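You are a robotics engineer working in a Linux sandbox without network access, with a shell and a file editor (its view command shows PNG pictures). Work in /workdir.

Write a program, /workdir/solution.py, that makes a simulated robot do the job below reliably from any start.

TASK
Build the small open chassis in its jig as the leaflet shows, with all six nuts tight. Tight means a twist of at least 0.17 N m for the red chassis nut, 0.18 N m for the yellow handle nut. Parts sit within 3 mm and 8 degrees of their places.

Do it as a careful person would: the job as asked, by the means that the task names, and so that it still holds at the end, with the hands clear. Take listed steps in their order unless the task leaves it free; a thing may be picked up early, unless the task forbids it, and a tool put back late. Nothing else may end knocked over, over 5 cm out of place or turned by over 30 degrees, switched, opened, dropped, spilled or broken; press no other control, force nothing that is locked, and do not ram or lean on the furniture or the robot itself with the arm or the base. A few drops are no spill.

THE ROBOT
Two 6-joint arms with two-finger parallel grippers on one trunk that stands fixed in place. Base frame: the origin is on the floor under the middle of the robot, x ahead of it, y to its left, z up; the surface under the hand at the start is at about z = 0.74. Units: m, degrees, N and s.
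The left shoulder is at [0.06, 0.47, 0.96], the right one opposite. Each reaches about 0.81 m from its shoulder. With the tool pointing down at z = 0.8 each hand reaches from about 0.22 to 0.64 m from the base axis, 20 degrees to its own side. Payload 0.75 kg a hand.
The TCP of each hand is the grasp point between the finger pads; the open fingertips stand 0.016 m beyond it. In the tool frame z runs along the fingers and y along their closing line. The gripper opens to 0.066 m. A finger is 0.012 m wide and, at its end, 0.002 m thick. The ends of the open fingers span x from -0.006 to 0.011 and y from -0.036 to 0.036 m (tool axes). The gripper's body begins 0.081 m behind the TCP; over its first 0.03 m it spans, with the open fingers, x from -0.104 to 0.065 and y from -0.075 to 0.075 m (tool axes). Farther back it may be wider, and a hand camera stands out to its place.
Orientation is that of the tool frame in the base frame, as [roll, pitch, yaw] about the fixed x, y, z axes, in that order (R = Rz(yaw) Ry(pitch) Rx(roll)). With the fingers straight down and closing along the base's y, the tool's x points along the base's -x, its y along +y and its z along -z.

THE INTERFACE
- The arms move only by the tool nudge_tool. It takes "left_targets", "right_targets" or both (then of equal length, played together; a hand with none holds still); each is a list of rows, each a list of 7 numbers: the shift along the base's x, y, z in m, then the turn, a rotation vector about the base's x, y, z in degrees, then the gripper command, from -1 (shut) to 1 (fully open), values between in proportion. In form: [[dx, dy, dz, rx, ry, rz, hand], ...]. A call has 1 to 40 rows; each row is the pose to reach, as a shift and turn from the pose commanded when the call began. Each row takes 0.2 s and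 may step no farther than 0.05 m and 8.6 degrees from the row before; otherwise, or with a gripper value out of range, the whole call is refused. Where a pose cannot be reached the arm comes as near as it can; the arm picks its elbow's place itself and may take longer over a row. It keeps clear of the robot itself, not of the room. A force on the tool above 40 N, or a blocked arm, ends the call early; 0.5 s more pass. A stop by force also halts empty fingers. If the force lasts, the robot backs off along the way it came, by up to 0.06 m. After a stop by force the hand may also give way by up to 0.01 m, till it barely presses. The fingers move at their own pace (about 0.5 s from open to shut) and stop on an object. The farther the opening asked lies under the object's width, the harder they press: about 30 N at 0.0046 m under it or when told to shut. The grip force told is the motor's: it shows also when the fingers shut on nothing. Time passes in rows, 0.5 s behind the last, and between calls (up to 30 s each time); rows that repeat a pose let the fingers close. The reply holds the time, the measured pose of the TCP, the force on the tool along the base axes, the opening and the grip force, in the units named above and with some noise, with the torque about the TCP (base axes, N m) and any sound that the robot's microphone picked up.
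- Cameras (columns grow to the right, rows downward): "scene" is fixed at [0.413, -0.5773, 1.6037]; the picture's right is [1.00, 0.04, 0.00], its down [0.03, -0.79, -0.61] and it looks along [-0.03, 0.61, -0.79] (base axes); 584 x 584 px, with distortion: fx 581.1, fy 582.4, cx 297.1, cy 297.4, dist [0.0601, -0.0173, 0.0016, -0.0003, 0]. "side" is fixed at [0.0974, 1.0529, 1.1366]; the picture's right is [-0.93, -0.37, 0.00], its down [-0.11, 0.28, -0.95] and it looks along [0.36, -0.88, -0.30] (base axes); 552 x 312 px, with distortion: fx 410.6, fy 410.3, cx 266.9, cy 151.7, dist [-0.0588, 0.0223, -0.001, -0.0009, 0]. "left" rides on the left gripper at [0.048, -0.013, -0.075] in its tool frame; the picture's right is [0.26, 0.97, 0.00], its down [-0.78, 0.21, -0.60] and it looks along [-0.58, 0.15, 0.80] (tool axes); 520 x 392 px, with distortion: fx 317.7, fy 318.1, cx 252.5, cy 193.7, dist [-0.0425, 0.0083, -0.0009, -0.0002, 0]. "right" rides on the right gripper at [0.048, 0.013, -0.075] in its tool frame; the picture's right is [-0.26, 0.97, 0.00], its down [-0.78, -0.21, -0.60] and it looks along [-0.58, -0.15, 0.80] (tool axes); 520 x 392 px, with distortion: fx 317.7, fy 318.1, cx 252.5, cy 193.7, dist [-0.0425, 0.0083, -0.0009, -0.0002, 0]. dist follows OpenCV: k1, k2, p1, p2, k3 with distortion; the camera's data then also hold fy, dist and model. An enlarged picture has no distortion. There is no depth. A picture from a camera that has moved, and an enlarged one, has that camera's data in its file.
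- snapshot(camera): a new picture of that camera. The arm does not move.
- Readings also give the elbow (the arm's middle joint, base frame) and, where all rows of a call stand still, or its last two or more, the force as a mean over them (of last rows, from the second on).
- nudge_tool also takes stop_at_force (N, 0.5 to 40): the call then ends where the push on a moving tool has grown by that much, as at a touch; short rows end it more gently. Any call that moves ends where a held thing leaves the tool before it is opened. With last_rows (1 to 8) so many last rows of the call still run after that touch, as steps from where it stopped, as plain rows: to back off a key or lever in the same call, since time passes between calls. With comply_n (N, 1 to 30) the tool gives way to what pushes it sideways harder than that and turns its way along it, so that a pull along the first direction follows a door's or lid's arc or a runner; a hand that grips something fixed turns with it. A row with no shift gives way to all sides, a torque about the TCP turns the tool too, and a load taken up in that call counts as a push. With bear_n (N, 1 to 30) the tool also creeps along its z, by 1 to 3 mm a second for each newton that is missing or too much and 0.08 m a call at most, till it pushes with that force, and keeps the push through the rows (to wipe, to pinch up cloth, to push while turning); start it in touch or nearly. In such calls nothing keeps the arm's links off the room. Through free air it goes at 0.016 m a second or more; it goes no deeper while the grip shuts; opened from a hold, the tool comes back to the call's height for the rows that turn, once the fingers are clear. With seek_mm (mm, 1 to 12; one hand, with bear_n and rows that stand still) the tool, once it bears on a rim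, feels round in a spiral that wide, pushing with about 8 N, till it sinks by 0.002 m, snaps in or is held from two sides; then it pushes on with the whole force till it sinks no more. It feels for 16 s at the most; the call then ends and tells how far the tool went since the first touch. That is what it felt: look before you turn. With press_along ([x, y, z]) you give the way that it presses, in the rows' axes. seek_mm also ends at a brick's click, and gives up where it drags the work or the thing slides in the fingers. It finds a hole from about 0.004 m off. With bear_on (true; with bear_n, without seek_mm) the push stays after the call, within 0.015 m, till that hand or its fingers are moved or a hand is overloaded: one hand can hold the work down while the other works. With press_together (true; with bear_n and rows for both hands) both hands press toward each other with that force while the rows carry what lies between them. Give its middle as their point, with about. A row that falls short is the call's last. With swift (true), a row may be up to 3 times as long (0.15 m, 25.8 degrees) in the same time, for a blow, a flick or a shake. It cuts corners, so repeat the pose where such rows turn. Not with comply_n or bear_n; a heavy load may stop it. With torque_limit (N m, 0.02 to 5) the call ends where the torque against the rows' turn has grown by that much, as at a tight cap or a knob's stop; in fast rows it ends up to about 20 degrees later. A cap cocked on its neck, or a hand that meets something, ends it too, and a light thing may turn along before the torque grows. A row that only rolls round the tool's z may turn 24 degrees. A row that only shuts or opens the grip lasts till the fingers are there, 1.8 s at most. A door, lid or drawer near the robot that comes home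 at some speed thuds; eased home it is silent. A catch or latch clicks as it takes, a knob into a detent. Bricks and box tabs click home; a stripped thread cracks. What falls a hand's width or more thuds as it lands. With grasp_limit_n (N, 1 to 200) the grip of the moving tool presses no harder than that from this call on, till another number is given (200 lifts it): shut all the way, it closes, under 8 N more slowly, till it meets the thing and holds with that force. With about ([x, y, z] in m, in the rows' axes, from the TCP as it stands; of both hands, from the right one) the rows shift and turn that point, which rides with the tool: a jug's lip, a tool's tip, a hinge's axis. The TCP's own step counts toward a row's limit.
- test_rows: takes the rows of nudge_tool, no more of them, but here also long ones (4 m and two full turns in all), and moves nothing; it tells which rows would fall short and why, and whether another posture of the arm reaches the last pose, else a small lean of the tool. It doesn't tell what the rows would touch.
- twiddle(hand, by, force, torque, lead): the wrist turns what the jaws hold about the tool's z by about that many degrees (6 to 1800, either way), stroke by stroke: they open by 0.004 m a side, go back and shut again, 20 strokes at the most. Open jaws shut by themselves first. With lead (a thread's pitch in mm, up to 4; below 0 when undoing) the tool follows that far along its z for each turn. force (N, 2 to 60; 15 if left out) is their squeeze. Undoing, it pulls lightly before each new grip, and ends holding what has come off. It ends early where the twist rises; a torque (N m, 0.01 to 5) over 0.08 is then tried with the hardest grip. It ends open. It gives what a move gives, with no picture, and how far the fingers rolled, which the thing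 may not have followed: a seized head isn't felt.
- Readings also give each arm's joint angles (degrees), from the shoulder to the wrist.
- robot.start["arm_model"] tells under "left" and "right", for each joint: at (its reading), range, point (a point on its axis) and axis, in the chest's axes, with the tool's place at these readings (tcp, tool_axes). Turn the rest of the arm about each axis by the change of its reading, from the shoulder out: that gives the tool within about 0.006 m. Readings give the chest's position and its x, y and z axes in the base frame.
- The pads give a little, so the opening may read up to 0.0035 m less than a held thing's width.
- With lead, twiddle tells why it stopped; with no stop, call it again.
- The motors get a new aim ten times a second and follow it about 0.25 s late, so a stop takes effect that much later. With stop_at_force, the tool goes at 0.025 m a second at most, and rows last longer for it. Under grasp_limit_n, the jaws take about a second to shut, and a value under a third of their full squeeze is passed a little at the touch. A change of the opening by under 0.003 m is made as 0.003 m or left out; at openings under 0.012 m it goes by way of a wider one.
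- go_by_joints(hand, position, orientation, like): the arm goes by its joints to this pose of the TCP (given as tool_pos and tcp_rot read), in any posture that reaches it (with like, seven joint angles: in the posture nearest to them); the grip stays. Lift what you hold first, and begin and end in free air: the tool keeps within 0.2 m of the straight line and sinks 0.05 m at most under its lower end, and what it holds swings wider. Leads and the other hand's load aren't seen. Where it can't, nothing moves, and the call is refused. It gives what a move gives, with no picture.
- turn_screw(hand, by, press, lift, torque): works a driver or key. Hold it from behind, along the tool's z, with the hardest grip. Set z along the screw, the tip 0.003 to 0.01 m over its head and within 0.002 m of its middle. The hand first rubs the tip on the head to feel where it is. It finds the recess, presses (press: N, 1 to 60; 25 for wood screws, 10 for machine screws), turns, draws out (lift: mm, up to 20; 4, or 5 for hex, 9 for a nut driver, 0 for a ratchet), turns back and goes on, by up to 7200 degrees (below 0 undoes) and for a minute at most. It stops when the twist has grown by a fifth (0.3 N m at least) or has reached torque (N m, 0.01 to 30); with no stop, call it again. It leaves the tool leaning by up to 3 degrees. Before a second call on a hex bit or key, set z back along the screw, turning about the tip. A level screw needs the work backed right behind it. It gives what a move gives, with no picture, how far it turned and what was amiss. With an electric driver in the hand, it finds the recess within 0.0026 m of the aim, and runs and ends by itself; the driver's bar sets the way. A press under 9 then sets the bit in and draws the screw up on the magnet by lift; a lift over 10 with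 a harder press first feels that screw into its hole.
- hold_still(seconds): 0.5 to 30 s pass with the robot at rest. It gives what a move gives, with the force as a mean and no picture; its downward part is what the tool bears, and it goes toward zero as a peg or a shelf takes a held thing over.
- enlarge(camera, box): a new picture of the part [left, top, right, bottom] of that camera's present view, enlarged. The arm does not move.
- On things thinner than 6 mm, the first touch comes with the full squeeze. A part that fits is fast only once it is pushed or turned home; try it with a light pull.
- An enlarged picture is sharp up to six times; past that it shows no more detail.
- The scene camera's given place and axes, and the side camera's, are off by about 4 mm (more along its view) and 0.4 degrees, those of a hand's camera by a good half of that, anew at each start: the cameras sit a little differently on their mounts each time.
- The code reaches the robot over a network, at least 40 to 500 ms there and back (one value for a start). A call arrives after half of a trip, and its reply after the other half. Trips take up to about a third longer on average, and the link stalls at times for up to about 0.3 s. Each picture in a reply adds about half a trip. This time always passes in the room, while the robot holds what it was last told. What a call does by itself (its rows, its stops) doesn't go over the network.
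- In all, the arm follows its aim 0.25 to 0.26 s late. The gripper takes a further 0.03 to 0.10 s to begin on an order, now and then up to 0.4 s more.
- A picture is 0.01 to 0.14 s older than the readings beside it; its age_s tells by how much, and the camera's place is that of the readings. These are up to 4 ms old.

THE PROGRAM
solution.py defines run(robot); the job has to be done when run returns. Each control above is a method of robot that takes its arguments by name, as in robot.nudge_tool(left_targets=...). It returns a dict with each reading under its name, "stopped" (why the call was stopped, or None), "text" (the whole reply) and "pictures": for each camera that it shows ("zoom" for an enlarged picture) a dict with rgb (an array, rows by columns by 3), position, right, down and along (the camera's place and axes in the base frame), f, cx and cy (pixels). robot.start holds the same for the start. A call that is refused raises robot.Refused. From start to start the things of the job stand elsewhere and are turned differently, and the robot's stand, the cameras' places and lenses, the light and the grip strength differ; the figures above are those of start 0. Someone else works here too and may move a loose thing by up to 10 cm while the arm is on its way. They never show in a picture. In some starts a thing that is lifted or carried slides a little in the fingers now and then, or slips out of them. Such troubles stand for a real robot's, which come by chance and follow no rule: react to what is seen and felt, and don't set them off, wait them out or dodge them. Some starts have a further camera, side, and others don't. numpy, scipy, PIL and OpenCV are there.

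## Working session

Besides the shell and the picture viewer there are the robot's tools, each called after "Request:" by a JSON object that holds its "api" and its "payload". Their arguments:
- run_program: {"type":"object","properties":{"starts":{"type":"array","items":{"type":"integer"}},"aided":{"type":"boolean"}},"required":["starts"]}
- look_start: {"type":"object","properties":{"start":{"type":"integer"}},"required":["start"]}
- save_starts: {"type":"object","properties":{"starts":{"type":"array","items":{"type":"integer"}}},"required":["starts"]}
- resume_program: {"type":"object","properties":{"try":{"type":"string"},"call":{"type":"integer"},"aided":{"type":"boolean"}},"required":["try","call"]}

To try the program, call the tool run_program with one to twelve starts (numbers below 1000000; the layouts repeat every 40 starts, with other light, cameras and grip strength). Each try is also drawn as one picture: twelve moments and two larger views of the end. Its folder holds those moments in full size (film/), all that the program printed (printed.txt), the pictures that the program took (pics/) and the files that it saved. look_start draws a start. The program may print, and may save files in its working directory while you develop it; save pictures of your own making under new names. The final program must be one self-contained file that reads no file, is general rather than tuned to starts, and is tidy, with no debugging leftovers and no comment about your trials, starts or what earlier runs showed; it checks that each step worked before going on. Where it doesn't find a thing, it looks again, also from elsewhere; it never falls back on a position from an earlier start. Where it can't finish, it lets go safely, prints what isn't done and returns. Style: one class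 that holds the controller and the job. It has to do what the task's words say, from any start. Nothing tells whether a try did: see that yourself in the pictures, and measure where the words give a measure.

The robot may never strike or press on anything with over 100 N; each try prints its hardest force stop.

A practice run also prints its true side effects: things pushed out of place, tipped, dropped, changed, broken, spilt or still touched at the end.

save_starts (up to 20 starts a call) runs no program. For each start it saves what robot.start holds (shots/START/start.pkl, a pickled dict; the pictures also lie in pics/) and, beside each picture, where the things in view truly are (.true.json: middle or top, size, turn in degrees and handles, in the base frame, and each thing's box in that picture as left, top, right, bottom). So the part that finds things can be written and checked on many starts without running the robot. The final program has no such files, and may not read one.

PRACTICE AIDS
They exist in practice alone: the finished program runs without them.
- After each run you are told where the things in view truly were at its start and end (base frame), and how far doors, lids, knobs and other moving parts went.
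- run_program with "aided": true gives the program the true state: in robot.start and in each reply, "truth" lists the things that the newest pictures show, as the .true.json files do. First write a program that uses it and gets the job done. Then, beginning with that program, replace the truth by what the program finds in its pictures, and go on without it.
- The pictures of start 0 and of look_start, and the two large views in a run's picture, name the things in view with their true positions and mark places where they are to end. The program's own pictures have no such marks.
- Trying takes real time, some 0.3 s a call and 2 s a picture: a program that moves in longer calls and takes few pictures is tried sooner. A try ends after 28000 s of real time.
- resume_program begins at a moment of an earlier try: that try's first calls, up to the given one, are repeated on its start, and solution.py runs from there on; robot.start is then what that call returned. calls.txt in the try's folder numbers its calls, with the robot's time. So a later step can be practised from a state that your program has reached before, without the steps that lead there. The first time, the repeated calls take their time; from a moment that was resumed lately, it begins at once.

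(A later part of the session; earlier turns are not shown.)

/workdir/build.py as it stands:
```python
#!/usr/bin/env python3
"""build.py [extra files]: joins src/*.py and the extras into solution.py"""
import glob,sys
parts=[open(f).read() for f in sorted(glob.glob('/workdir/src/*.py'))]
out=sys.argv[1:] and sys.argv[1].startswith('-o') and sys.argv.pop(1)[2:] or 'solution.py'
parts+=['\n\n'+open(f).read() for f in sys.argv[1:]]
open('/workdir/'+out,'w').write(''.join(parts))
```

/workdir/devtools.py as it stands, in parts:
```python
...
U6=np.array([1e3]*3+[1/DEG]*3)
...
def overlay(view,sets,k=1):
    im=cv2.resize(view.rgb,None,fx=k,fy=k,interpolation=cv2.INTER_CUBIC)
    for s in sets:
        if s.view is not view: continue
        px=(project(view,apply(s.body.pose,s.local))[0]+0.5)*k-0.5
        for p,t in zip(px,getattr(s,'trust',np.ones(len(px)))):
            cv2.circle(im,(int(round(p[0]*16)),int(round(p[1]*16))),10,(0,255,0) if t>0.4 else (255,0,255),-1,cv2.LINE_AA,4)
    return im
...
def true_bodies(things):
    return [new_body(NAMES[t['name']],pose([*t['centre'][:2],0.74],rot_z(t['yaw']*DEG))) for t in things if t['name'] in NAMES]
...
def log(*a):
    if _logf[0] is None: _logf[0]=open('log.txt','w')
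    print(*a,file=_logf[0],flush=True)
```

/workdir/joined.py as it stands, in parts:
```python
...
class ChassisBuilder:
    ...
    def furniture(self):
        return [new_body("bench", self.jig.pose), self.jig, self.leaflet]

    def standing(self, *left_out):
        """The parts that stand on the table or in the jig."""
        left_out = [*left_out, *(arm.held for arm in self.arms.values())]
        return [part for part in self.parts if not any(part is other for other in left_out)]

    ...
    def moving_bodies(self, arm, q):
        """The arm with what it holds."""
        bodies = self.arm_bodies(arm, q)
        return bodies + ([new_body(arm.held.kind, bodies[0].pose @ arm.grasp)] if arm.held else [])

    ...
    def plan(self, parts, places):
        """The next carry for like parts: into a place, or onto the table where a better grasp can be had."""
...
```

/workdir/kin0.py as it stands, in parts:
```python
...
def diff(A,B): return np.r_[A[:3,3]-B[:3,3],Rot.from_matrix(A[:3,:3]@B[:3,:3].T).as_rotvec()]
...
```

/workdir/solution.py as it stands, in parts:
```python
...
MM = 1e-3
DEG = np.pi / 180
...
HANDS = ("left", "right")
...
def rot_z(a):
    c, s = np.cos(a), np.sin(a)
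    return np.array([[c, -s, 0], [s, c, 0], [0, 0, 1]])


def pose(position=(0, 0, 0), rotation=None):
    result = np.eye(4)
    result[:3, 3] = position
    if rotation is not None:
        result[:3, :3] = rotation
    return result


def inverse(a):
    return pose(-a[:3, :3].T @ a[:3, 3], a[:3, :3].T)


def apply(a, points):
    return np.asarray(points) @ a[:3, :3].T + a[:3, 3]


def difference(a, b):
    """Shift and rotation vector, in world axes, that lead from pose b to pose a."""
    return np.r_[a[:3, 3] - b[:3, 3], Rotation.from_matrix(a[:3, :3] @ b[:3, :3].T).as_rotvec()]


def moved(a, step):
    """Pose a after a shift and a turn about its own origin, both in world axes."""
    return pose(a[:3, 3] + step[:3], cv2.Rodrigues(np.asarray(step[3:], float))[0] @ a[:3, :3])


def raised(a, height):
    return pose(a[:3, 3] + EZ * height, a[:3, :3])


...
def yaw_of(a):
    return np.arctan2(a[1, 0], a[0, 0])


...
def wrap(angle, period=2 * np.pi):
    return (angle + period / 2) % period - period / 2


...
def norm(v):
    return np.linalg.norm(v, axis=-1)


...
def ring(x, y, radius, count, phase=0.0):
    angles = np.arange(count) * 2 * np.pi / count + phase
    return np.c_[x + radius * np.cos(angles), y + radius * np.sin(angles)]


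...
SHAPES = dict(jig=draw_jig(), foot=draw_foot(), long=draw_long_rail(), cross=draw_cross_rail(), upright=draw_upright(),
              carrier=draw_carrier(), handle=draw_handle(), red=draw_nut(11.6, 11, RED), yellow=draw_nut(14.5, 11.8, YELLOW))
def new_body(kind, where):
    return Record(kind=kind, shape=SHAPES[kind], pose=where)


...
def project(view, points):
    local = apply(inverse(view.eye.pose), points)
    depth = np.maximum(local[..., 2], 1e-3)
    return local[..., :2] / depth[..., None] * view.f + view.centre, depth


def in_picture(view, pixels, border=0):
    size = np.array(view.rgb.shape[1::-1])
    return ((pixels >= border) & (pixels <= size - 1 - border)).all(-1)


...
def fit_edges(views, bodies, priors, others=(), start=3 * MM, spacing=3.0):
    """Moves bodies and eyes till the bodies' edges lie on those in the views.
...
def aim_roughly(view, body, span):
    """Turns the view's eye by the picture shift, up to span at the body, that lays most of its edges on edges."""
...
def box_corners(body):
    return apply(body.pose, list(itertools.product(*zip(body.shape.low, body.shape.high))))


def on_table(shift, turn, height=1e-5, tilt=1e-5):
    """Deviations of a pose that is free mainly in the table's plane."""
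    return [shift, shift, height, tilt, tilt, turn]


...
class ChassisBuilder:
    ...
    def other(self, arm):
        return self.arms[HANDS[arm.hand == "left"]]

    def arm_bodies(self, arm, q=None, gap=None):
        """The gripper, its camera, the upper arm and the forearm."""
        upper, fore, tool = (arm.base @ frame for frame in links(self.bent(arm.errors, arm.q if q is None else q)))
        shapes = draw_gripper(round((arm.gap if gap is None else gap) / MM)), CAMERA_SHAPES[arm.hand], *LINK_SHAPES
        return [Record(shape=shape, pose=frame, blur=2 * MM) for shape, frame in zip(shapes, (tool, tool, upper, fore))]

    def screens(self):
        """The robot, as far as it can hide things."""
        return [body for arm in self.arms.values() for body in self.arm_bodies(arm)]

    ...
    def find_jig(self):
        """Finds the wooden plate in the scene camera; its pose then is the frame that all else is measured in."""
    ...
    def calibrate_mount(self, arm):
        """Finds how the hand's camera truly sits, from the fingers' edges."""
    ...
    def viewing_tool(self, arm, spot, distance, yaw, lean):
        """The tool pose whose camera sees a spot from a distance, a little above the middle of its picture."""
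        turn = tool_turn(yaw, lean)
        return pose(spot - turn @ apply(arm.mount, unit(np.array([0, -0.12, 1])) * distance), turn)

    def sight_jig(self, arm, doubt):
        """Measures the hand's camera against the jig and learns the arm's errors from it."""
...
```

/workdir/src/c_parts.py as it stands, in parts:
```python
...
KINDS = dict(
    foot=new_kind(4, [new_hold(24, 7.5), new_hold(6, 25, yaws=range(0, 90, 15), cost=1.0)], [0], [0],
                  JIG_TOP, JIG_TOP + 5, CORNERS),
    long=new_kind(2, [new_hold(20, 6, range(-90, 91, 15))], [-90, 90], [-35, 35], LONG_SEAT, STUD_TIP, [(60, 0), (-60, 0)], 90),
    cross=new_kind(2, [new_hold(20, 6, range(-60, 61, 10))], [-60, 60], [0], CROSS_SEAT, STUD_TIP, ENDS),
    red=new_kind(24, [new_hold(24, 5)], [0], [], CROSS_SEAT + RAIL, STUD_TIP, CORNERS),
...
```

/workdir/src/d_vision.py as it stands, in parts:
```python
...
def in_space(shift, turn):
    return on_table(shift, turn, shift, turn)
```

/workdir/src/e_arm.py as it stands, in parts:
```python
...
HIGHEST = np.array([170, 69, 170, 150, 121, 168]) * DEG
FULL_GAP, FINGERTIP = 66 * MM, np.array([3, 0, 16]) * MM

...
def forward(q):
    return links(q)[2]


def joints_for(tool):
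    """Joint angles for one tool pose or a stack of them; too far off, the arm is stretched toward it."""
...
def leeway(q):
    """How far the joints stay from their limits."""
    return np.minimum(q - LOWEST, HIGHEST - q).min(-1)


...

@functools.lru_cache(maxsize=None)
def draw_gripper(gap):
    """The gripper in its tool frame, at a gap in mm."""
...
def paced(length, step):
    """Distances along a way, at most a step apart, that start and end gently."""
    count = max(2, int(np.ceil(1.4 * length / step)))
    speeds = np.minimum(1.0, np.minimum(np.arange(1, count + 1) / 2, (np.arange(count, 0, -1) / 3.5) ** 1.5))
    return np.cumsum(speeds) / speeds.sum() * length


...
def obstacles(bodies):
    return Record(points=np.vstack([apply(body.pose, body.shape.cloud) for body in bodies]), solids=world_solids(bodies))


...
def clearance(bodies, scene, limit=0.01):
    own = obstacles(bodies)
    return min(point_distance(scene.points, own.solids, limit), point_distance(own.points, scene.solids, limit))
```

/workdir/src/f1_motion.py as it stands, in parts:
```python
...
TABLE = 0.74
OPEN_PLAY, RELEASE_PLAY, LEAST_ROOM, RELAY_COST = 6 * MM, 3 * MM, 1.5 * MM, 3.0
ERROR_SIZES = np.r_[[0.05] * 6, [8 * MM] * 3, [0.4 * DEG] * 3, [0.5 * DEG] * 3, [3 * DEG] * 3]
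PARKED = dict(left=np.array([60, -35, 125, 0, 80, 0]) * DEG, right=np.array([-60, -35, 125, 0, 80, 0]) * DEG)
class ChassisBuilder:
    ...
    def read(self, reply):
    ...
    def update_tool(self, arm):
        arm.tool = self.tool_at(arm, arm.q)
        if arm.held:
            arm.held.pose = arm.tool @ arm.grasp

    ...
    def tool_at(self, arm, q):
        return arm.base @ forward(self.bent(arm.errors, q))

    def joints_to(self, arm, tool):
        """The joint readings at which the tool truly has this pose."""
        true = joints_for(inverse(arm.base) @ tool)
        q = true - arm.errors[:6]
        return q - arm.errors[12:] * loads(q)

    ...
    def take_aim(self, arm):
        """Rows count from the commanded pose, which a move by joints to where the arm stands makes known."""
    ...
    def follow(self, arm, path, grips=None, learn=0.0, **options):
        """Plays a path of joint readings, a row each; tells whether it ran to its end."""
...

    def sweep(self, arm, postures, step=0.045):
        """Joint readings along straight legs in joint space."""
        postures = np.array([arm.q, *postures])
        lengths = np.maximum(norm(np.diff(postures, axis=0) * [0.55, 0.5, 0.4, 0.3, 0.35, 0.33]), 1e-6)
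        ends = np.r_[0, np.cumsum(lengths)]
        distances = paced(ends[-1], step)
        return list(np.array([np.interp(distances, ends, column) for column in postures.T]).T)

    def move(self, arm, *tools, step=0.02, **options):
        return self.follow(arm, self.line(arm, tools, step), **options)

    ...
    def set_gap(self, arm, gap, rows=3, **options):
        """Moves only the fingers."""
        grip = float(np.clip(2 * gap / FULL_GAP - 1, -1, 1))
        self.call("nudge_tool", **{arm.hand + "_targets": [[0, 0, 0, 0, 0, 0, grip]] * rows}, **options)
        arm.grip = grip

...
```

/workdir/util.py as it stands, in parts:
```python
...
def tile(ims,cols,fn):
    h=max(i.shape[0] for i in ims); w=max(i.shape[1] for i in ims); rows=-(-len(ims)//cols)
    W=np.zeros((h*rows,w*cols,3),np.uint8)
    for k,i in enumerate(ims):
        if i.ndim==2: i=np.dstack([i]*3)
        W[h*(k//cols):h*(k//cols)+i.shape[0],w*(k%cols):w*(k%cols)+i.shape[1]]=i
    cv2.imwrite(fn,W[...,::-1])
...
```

```bash
cd /workdir && grep -n "new_hold\|like_turns\|in_space" src/*.py | head -30 && cat util.py
```

```text
src/c_parts.py:117:def new_hold(width, tip, spots=(0,), yaws=(0,), cost=0.0):
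src/c_parts.py:135:    foot=new_kind(4, [new_hold(24, 7.5), new_hold(6, 25, yaws=range(0, 90, 15), cost=1.0)], [0], [0],
src/c_parts.py:137:    long=new_kind(2, [new_hold(20, 6, range(-90, 91, 15))], [-90, 90], [-35, 35], LONG_SEAT, STUD_TIP, [(60, 0), (-60, 0)], 90),
src/c_parts.py:138:    cross=new_kind(2, [new_hold(20, 6, range(-60, 61, 10))], [-60, 60], [0], CROSS_SEAT, STUD_TIP, ENDS),
src/c_parts.py:139:    red=new_kind(24, [new_hold(24, 5)], [0], [], CROSS_SEAT + RAIL, STUD_TIP, CORNERS),
src/c_parts.py:140:    carrier=new_kind(2, [new_hold(18, 2.5, range(-60, 61, 10))], [-60, 60], [], CROSS_SEAT, LONG_SEAT + 29.7, [(0, 35), (0, -35)]),
src/c_parts.py:141:    upright=new_kind(4, [new_hold(20, 44)], [0], [], CROSS_SEAT + RAIL, POST_TIP, ENDS),
src/c_parts.py:142:    handle=new_kind(2, [new_hold(16, 24, range(-24, 25, 8))], [-90, 90], [], HANDLE_SEAT, POST_TIP, [(0, 0)], 90),
src/c_parts.py:143:    yellow=new_kind(24, [new_hold(30, 5)], [0], [], HANDLE_SEAT + 10, POST_TIP, ENDS))
src/c_parts.py:146:def like_turns(name):
src/d_vision.py:250:def in_space(shift, turn):
src/f1_motion.py:16:        self.eyes = {name: Record(pose=camera_pose(picture), doubt=in_space(5 * MM, 0.45 * DEG))
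src/f1_motion.py:74:        arm.sightings.append((eye.q, eye.pose, np.linalg.inv(eye.covariance + in_space(0.6 * MM, 0.1 * DEG))))
src/f2_seeing.py:20:        return Record(pose=arm.tool @ arm.mount, q=arm.q, doubt=in_space(1.5 * MM, 0.25 * DEG))
src/f2_seeing.py:71:        fit_edges([view], [fingers], [(eye, arm.given_mount, in_space(1.7 * MM, 0.15 * DEG))], start=4 * MM)
src/f2_seeing.py:87:        fit_edges([view], [self.jig], [(eye, expected, in_space(0.02, 0.1))], self.screens(), start=6 * MM)
src/f3_planning.py:24:        tools = where @ like_turns(name) @ grasps_for(name).poses[:, None]
import numpy as np, cv2, json, pickle, glob
def proj(p,X):
    X=np.asarray(X,float)-np.asarray(p['position'])
    z=X@np.asarray(p['along']); x=X@np.asarray(p['right'])/z; y=X@np.asarray(p['down'])/z
    if p.get('dist') is not None:
        k1,k2,p1,p2,k3=p['dist']; r=x*x+y*y; g=1+r*(k1+r*(k2+r*k3))
        x,y=x*g+2*p1*x*y+p2*(r+2*x*x), y*g+p1*(r+2*y*y)+2*p2*x*y
    return np.stack([p['f']*x+p['cx'],p.get('fy',p['f'])*y+p['cy']],-1)
def ortho(p,z=0.748,x0=0.15,x1=0.85,y0=-0.6,y1=0.7,res=0.002):
    xs=np.arange(x1,x0,-res); ys=np.arange(y1,y0,-res)
    X,Y=np.meshgrid(xs,ys,indexing='ij'); uv=proj(p,np.stack([X,Y,np.full_like(X,z)],-1)).astype(np.float32)
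    return cv2.remap(p['rgb'],uv[...,0],uv[...,1],cv2.INTER_LINEAR)
def loadpic(fn):
    j=json.load(open(fn[:-3]+'json')); 
    for k in ('position','right','down','along'): j[k]=np.array(j[k])
    j['rgb']=cv2.imread(fn)[...,::-1].copy(); return j
def tile(ims,cols,fn):
    h=max(i.shape[0] for i in ims); w=max(i.shape[1] for i in ims); rows=-(-len(ims)//cols)
    W=np.zeros((h*rows,w*cols,3),np.uint8)
    for k,i in enumerate(ims):
        if i.ndim==2: i=np.dstack([i]*3)
        W[h*(k//cols):h*(k//cols)+i.shape[0],w*(k%cols):w*(k%cols)+i.shape[1]]=i
    cv2.imwrite(fn,W[...,::-1])
def plot(panels,fn,w=900,h=220,cols=2):
    ims=[]; C=[(200,0,0),(0,140,0),(0,0,220),(200,120,0),(160,0,160),(0,150,150),(0,0,0)]
    for title,series in panels:
        im=np.full((h,w,3),255,np.uint8)
        series=[(np.arange(len(s)),np.asarray(s,float)) if not isinstance(s,tuple) else (np.asarray(s[0],float),np.asarray(s[1],float)) for s in series]
        x0=min(s[0].min() for s in series);x1=max(s[0].max() for s in series);y0=min(s[1].min() for s in series);y1=max(s[1].max() for s in series)+1e-9
        for k in range(5):
            y=h-10-k*(h-30)//4; cv2.line(im,(45,y),(w,y),(225,225,225)); cv2.putText(im,'%.3g'%(y0+k*(y1-y0)/4),(0,y),0,0.4,(0,0,0))
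        for (x,y),c in zip(series,C*3):
            P=np.c_[50+(x-x0)/(x1-x0+1e-9)*(w-60),h-10-(y-y0)/(y1-y0)*(h-30)].astype(np.int32)
            cv2.polylines(im,[P],False,c,1,cv2.LINE_AA)
            for p in P: cv2.circle(im,tuple(int(v) for v in p),2,c,-1)
        cv2.putText(im,title+'  x %.3g..%.3g'%(x0,x1),(50,12),0,0.45,(0,0,0)); ims.append(im)
    tile(ims,cols,fn)
```

```bash
cd /workdir && python3 - <<'EOF'
def sub(path, old, new, count=1):
    s=open(path).read(); assert old in s, (path, old); open(path,'w').write(s.replace(old,new,count))
s=open('src/f1_motion.py').read()
i=s.index('    def sweep('); j=s.index('    def move(')
s=s[:i]+s[j:]
s=s.replace('''OPEN_PLAY, RELEASE_PLAY''','''CRUISE = 0.125
OPEN_PLAY, RELEASE_PLAY''')
s=s.replace('''        arm.sightings.append(''','''        arm.sightings.append(''')
open('src/f1_motion.py','w').write(s)
sub('src/e_arm.py','''@functools.lru_cache(maxsize=None)
def grasps_for''','''def leg_lengths(postures):
    return np.maximum(norm(np.diff(postures, axis=0) * [0.55, 0.5, 0.4, 0.3, 0.35, 0.33]), 1e-6)


def sweep(postures, step=0.045):
    """Postures along straight legs in joint space."""
    ends = np.r_[0, np.cumsum(leg_lengths(postures))]
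    distances = paced(ends[-1], step)
    return list(np.array([np.interp(distances, ends, column) for column in np.array(postures).T]).T)


def hoist(q, height):
    """Postures in which the tool rises; where the arm is too short to go straight up, the shoulder swings it."""
    postures, count = [q], int(height / 0.02) + 1
    for _ in range(count):
        q, tool = postures[-1], forward(postures[-1])
        straight = joints_for(raised(tool, height / count))
        fits = leeway(straight) >= min(leeway(q), 3 * DEG) and np.abs(straight - q).max() < 14 * DEG
        postures.append(straight if fits else q - np.eye(6)[1] * height / count / norm(tool[:2, 3]))
    return postures


def folded(q, share):
    """A posture with the hand drawn in toward the shoulder."""
    return q + share * (FOLDED - q) * [0, 1, 1, 1, 1, 0]


@functools.lru_cache(maxsize=None)
def grasps_for''')
sub('src/e_arm.py','''FULL_GAP, FINGERTIP''','''FOLDED = np.array([0, -35, 120, 0, 80, 0]) * DEG
FULL_GAP, FINGERTIP''')
EOF
cat > src/f4_handling.py <<'EOF'
    # ------------------------------------------------------------ travelling

    def lowest(self, arm, q):
        """How far over the table the hand and its load are in a posture."""
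        gripper, camera, _, _, *load = self.moving_bodies(arm, q)
        return min(apply(body.pose, body.shape.cloud)[:, 2].min() for body in (gripper, camera, *load)) - TABLE

    def route(self, arm, goal):
        """A path that leads up, across over the tops of all loose parts, and down to a posture; None if none is clear."""
        scene = obstacles(self.furniture() + self.standing() + self.arm_bodies(self.other(arm)))
        needs = [max(CRUISE - self.lowest(arm, q), 0) for q in (arm.q, goal)]
        routes = []
        for first, last, fold in itertools.product((0, 0.04, 0.08, 0.16), (0, 0.04, 0.08, 0.16), (0, 0.35, 0.7, 1)):
            up, down = hoist(arm.q, needs[0] + first), hoist(goal, needs[1] + last)[::-1]
            routes.append((up, [up[-1], folded(up[-1], fold), folded(down[0], fold), down[0]], down))
        routes.sort(key=lambda legs: leg_lengths(sum(legs, [])).sum())
        for room, (up, across, down) in itertools.product((14 * MM, 6 * MM), routes):
            postures = sweep(across, 0.02)
            postures = [postures[k] for k in np.argsort(np.arange(len(postures)) * 0.618034 % 1)]
            if all(leeway(q) > -2 * DEG and self.lowest(arm, q) > CRUISE - 0.01
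                   and clearance(self.moving_bodies(arm, q), scene, 0.02) > room for q in postures):
                return [q for leg in (up, across, down) if leg_lengths(leg).sum() > MM for q in sweep(leg)] + [goal]
        return None

    def travel(self, arm, goal):
        arm.base = moved(arm.shoulder, arm.errors[6:12])
        self.update_tool(arm)
        path = self.route(arm, goal)
        return path is not None and self.follow(arm, path, learn=0.3)

    def park(self, arm):
        if np.abs(arm.q - PARKED[arm.hand]).max() > 5 * DEG:
            self.travel(arm, PARKED[arm.hand])

    # ------------------------------------------------------------ measuring

    def placed(self, name=None):
        return [part for part in self.standing() if part.place is not None and name in (None, part.kind)]

    def fit(self, views, movers, start=3 * MM):
        """Fits the views' eyes, what is built so far, and the movers, each of which comes with its doubt."""
        built = [part for part in self.placed() if not any(part is body for body, _ in movers)]
        movers = movers + [(part, on_table(0.6 * MM, 0.6 * DEG)) for part in built]
        bodies = [body for body, _ in movers]
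        priors = [(thing, thing.pose, doubt) for thing, doubt in movers + [(view.eye, view.eye.doubt) for view in views]]
        return fit_edges(views, [self.jig] + bodies, priors, self.screens() + [self.leaflet] + self.standing(*bodies), start)

    def correct(self, arm, eye):
        """Sets the arm's whole frame off so that its camera is where it was measured; this holds nearby."""
        held = arm.held and arm.held.pose
        arm.base = eye.pose @ inverse(self.tool_at(arm, eye.q) @ arm.mount) @ arm.base
        if arm.held:
            arm.grasp = inverse(self.tool_at(arm, eye.q)) @ held
        self.update_tool(arm)

    def locate(self, arm, part, start):
        """Measures a loose part with the hand's own camera."""
        view = self.look(arm.hand, box_corners(part), 0.012 + start)
        near = [other for other in self.standing(part) if other.place is None
                and in_picture(view, project(view, box_corners(other))[0]).any()]
        self.fit([view], [(part, on_table(2 * start, 10 * DEG))] + [(other, on_table(3 * MM, 3 * DEG)) for other in near], start)
        self.correct(arm, view.eye)
        return part.match

    def check_hold(self, arm):
        """Measures how the part lies in the fingers."""
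        part = arm.held
        view = self.look(arm.hand, box_corners(part), 0.012)
        fit_edges([view], [part], [(part, part.pose, in_space(3 * MM, 4 * DEG))], self.arm_bodies(arm)[:1], 3 * MM)
        arm.grasp = inverse(arm.tool) @ part.pose
        return part.match

    def measure(self, arm, seat):
        """Measures the held part against the jig and what is built in it."""
        part = arm.held
        points = np.vstack([box_corners(part), box_corners(new_body(part.kind, seat))])
        views = [self.look(camera, points, 0.03) for camera in (arm.hand, *self.eyes)]
        self.fit(views, [(part, in_space(2 * MM, 2 * DEG))], 2 * MM)
        self.correct(arm, views[0].eye)
        for eye in self.eyes.values():
            eye.doubt = eye.covariance + in_space(0.1 * MM, 0.005 * DEG)
        return part.match

    def seat_for(self, name, nominal):
        """A nominal seat, shifted and turned onto the pegs as they stand."""
        holes = apply(nominal, KINDS[name].holes)
        pegs = [(peg, part) for part in self.placed() for peg in apply(part.pose, KINDS[part.kind].pegs)]
        mates = [min(pegs, key=lambda peg: norm((peg[0] - hole)[:2])) for hole in holes] if name != "foot" else []
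        if not mates:
            return nominal
        ends = np.array([peg for peg, _ in mates])
        heading = np.arctan2(*(ends[-1] - ends[0])[1::-1]) if len(ends) > 1 else yaw_of(mates[0][1].pose)
        turn = wrap(heading - yaw_of(nominal), np.pi / 2) if KINDS[name].turns <= 4 else 0
        return moved(nominal, np.r_[(ends - holes).mean(0)[:2], 0, 0, 0, turn])

    @staticmethod
    def miss(part, goal):
        """How far the part's holes, or its corners, are beside where they would be at the goal."""
        points = KINDS[part.kind].holes if KINDS[part.kind].turns != 4 else np.c_[ring(0, 0, 8 * MM, 4), np.zeros(4)]
        return norm((apply(part.pose, points) - apply(goal, points))[:, :2]).max()

    # ------------------------------------------------------------ taking and leaving

    def pick(self, carry):
        arm, part = carry.arm, carry.source.part
        self.park(self.other(arm))
        grasp = inverse(part.pose) @ carry.take
        q = self.joints_to(arm, carry.take)
        self.travel(arm, hoist(q, CRUISE - self.lowest(arm, q))[-1])
        self.set_gap(arm, carry.width + 2 * OPEN_PLAY)
        self.locate(arm, part, 5 * MM)
        q = self.joints_to(arm, part.pose @ grasp)
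        rise = part.shape.high[2] - apply(grasp, FINGERTIP)[2]
        self.follow(arm, sweep([arm.q, *hoist(q, 0.06)[:-3:-1]][:2] + [hoist(q, min(rise, 0.03) + 0.015)[-1]], 0.03))
        self.locate(arm, part, 2 * MM)
        self.move(arm, raised(part.pose @ grasp, 8 * MM), step=0.012)
        for _ in range(4):
            self.land(arm, part.pose @ grasp)
            miss = apply(inverse(part.pose @ grasp), apply(arm.tool, FINGERTIP)) - FINGERTIP
            if norm(miss) < 1.2 * MM:
                break
        self.set_gap(arm, 0, rows=4)
        arm.held, arm.grasp = part, inverse(arm.tool) @ part.pose
        self.follow(arm, sweep(hoist(arm.q, 0.04), 0.015))
        self.check_hold(arm)

    def insert(self, arm, nominal):
        part, kind = arm.held, KINDS[arm.held.kind]
        self.travel(arm, self.joints_to(arm, raised(nominal, kind.depth + 0.012) @ inverse(arm.grasp)))
        for _ in range(4):
            self.measure(arm, nominal)
            seat = self.seat_for(part.kind, nominal)
            hover = raised(seat, kind.depth + 3 * MM)
            if self.miss(part, hover) < 0.5 * MM and abs(part.pose[2, 3] - hover[2, 3]) < 2 * MM:
                break
            for _ in range(8):
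                self.land(arm, hover @ inverse(arm.grasp))
                if self.miss(part, hover) < 0.35 * MM:
                    break
        self.move(arm, raised(seat, kind.depth - 6 * MM) @ inverse(arm.grasp), step=0.003)
        self.measure(arm, nominal)
        return seat

    def release(self, arm, width):
        part = arm.held
        self.set_gap(arm, width + 2 * RELEASE_PLAY)
        arm.held = None
        self.follow(arm, sweep(hoist(arm.q, 0.04), 0.015))
        return part

EOF
cat > expbase.py <<'EOF'
class X(ChassisBuilder):
    ncall=0; nfit=0; save=True
    def call(s,name,**a):
        r=super().call(name,**a); s.reply=r; s.ncall+=1
        if r['stopped']: log('STOPPED',r['stopped'])
        if 'sound' in r['text'].lower() or 'heard' in r['text'].lower(): log('SOUND',[l for l in r['text'].split('\n') if 'sound' in l.lower() or 'heard' in l.lower()])
        return r
    def look(s,*a,**k):
        s.ncall+=1; return super().look(*a,**k)
    def rel(s,p):
        d=inverse(s.jig.pose)@p; return np.r_[d[:3,3]*1e3,np.array([d[2,1],-d[2,0]])/DEG,yaw_of(d)/DEG]
    def fit(s,views,movers,start=3*MM):
        b=[m.pose for m,_ in movers]; e=[v.eye.pose for v in views]; t=time.process_time()
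        sets=super().fit(views,movers,start); s.nfit+=1
        if movers:
            m=movers[0][0]
            log(f'  fit{s.nfit} {m.kind} m={m.match:.2f} d',difference(m.pose,b[0])*U6,'sd',np.sqrt(np.diag(m.covariance))*U6,'eyes',[round(float(v.eye.match),2) for v in views],difference(views[0].eye.pose,e[0])*U6,f'{time.process_time()-t:.1f}s')
        if s.save: tile([overlay(v,sets) for v in views],3,f'fit{s.nfit:03d}.jpg')
        return sets
    def check_hold(s,a):
        g=a.held.pose; r=super().check_hold(a); log(f'  hold m={r:.2f}',difference(a.held.pose,g)*U6,'gap',a.gap,a.squeeze); return r
    def land(s,a,tool,**k):
        r=super().land(a,tool,**k); log('    land',difference(a.tool,tool)*U6); return r
    def travel(s,a,goal):
        t=time.process_time(); r=super().travel(a,goal); log('  travel',a.hand,r,goal/DEG,(a.q-goal)/DEG,f'{time.process_time()-t:.1f}s'); return r
    def dump(s,tag):
        r=s.robot; s.robot=None; rp=s.reply; s.reply=None
        pickle.dump(s.__dict__,open(f'state_{tag}.pkl','wb')); s.robot=r; s.reply=rp; log('DUMP',tag,'call',s.ncall,'time',rp['time_s'])
    @classmethod
    def load(cls,robot,path):
        s=cls.__new__(cls); s.__dict__.update(pickle.load(open(path,'rb'))); s.robot=robot
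        for b in s.parts+[s.jig,s.leaflet]: b.shape=SHAPES[b.kind]
        return s
    def setup(s,hands=HANDS):
        for a in s.arms.values():
            s.take_aim(a); log('mount',s.calibrate_mount(a),difference(a.mount,a.given_mount)*U6)
        for a in s.arms.values(): s.follow(a,sweep([a.q,PARKED[a.hand]]),learn=0.3)
        s.find_jig(); log('jig',s.jig.pose[:3,3]*1e3,yaw_of(s.jig.pose)/DEG,s.jig.match)
        s.leaflet=new_body('leaflet',s.jig.pose@pose([.12,0,0]))
        views=[s.look(c,box_corners(s.jig),0.03) for c in s.eyes]
        for v in views:
            if v.eye is not s.eyes['scene']: aim_roughly(v,s.jig,0.02)
        s.fit(views,[],4*MM); log('eyes',[v.eye.match for v in views])
        for e in s.eyes.values(): e.doubt=e.covariance+in_space(.3*MM,.02*DEG)
        J=s.jig.pose[:3,3]
        for a in [s.arms[h] for h in hands]:
            az=np.arctan2(*(J-a.base[:3,3])[1::-1]); scene=obstacles(s.furniture()); C=[]
            for d,yaw,lean in itertools.product((.25,.3,.36),range(-60,61,20),range(-10,46,10)):
                q=s.joints_to(a,s.viewing_tool(a,J,d,az+yaw*DEG,lean*DEG))
                if leeway(q)>8*DEG and s.lowest(a,q)>0.15 and clearance(s.moving_bodies(a,q),scene,.06)>.05: C.append(q)
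            C=np.array(C); ch=[C[norm(C-C.mean(0)).argmin()]]
            for k in range(4): ch.append(C[np.min([norm(C-c) for c in ch],0).argmax()])
            for k,q in enumerate(ch):
                s.travel(a,q); E=a.tool@a.mount; n=len(a.sightings)
                m=s.sight_jig(a,0.04 if n<2 else 0.008)
                log(a.hand,k,len(C),round(m,2),difference(a.sightings[-1][1],E)*U6)
            log(a.errors[:6]/DEG,a.errors[6:12]*U6,a.errors[12:]/DEG)
            s.park(a)
    def truth_parts(s,n):
        T={}
        for f in glob.glob(f'/workdir/shots/{n}/pics/*.true.json'):
            for t in json.load(open(f))['things']: T[tuple(t['centre'])]=t
        s.parts=true_bodies(T.values())
        v=s.look('scene')
        for p in s.parts: p.pose=pose(s.off+[0,0,0])@p.pose
EOF
cat > exp5.py <<'EOF'
def run(robot):
    s=X(robot); s.setup(); s.off=np.zeros(3); s.truth_parts(0); s.dump('setup')
    for name in ('foot','long','cross'):
        for k,place in enumerate(KINDS[name].places):
            while True:
                c=s.plan([p for p in s.parts if p.kind==name and p.place is None],[place])
                log('CARRY',name,k,c.arm.hand,round(c.cost,1),c.width,apply(c.grasp,FINGERTIP)*1e3,np.arccos(-c.grasp[2,2])/DEG,'relay' if c.target.place is None else '')
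                s.pick(c); a=c.arm
                nominal=c.leave@inverse(c.grasp)
                seat=s.insert(a,nominal); log('  seat',s.rel(seat),'part',s.rel(a.held.pose),a.force)
                if name!='foot':
                    s.move(a,raised(seat,-1.5*MM)@inverse(a.grasp),step=0.006); s.measure(a,nominal); log('  down',s.rel(a.held.pose),a.force)
                p=s.release(a,c.width); p.place=place
                p.pose=pose([*p.pose[:2,3],seat[2,3]],rot_z(yaw_of(p.pose)))
                views=[s.look(cam,box_corners(p),0.03) for cam in (a.hand,*s.eyes)]
                s.fit(views,[(p,in_space(1.5*MM,2*DEG))],2*MM); log('  RESULT',s.rel(p.pose))
                p.pose=pose([*p.pose[:2,3],seat[2,3]],rot_z(yaw_of(p.pose)))
                s.dump(f'{name}{k}')
                break
EOF
python3 build.py devtools.py expbase.py exp5.py && python3 -c "
import ast;ast.parse(open('/workdir/solution.py').read())"
```

```text
(no output)
```

Request:
{"api": "run_program", "payload": {"starts": [0]}}

```text
start 0: the program crashed; ended at 446 s after 222 calls; force stops 1, the hardest at 40 N; side effects: fr foot3 is still touched; picture: runs/013_start0/film.png
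truly, at the start (base frame, m): chassis foot middle [0.298, 0.329, 0.773], turned -86.0 degrees; chassis foot middle [0.303, 0.027, 0.773], turned 134.0 degrees; chassis foot middle [0.352, 0.258, 0.773], turned -58.0 degrees; chassis foot middle [0.533, -0.024, 0.773], turned -162.0 degrees; long black rail middle [0.429, 0.329, 0.755], turned 1.0 degrees; black cross rail middle [0.496, 0.438, 0.791], turned 13.0 degrees; silver upright middle [0.319, 0.455, 0.77], turned -45.0 degrees; blue board carrier middle [0.495, -0.078, 0.748], turned 0.0 degrees; long black rail middle [0.461, 0.377, 0.755], turned 2.0 degrees; black cross rail middle [0.55, 0.542, 0.791], turned -21.0 degrees; silver upright middle [0.625, 0.405, 0.77], turned 64.0 degrees; blue board carrier middle [0.561, -0.189, 0.748], turned -16.0 degrees; orange carrying handle middle [0.379, -0.033, 0.758], turned 5.0 degrees; red chassis nut middle [0.315, -0.109, 0.747], turned -87.0 degrees; red chassis nut middle [0.641, -0.127, 0.747], turned 156.0 degrees; red chassis nut middle [0.386, -0.107, 0.747], turned 89.0 degrees
truly, at the end (base frame, m): chassis foot middle [0.42, 0.24, 0.781], turned 0.0 degrees; chassis foot middle [0.54, 0.24, 0.781], turned 0.0 degrees; chassis foot middle [0.54, 0.06, 0.781], turned -90.0 degrees; chassis foot middle [0.202, -0.224, 0.883], turned -102.0 degrees; long black rail middle [0.429, 0.329, 0.755], turned 1.0 degrees; black cross rail middle [0.496, 0.438, 0.791], turned 13.0 degrees; silver upright middle [0.319, 0.455, 0.77], turned -45.0 degrees; blue board carrier middle [0.495, -0.078, 0.748], turned 0.0 degrees; long black rail middle [0.461, 0.377, 0.755], turned 2.0 degrees; black cross rail middle [0.55, 0.542, 0.791], turned -21.0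 degrees; silver upright middle [0.625, 0.405, 0.77], turned 64.0 degrees; blue board carrier middle [0.561, -0.189, 0.748], turned -16.0 degrees; orange carrying handle middle [0.329, -0.1, 0.749], turned 30.0 degrees; red chassis nut middle [0.301, -0.149, 0.747], turned -73.0 degrees; red chassis nut middle [0.641, -0.127, 0.747], turned 156.0 degrees; red chassis nut middle [0.386, -0.107, 0.747], turned 89.0 degrees
Traceback (most recent call last):
  File "solution.py", line 1451, in run
    seat=s.insert(a,nominal); log('  seat',s.rel(seat),'part',s.rel(a.held.pose),a.force)
  File "solution.py", line 1333, in insert
    self.land(arm, hover @ inverse(arm.grasp))
    ~~~~~~~~~^^^^^^^^^^^^^^^^^^^^^^^^^^^^^^^^^
  File "solution.py", line 1397, in land
    r=super().land(a,tool,**k); log('    land',difference(a.tool,tool)*U6); return r
  File "solution.py", line 973, in land
    done = self.follow(arm, [q - run_up] * 2 + [q - down * share for share in (0.75, 0.5, 0.25, 0, 0)])
  File "solution.py", line 942, in follow
    reply = self.call("nudge_tool", **{arm.hand + "_targets": rows}, **options)
  File "solution.py", line 1378, in call
    r=super().call(name,**a); s.reply=r; s.ncall+=1
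  File "solution.py", line 845, in call
    reply = getattr(self.robot, name)(**arguments)
Refused: row 1 steps farther than a row can; nothing moved
```

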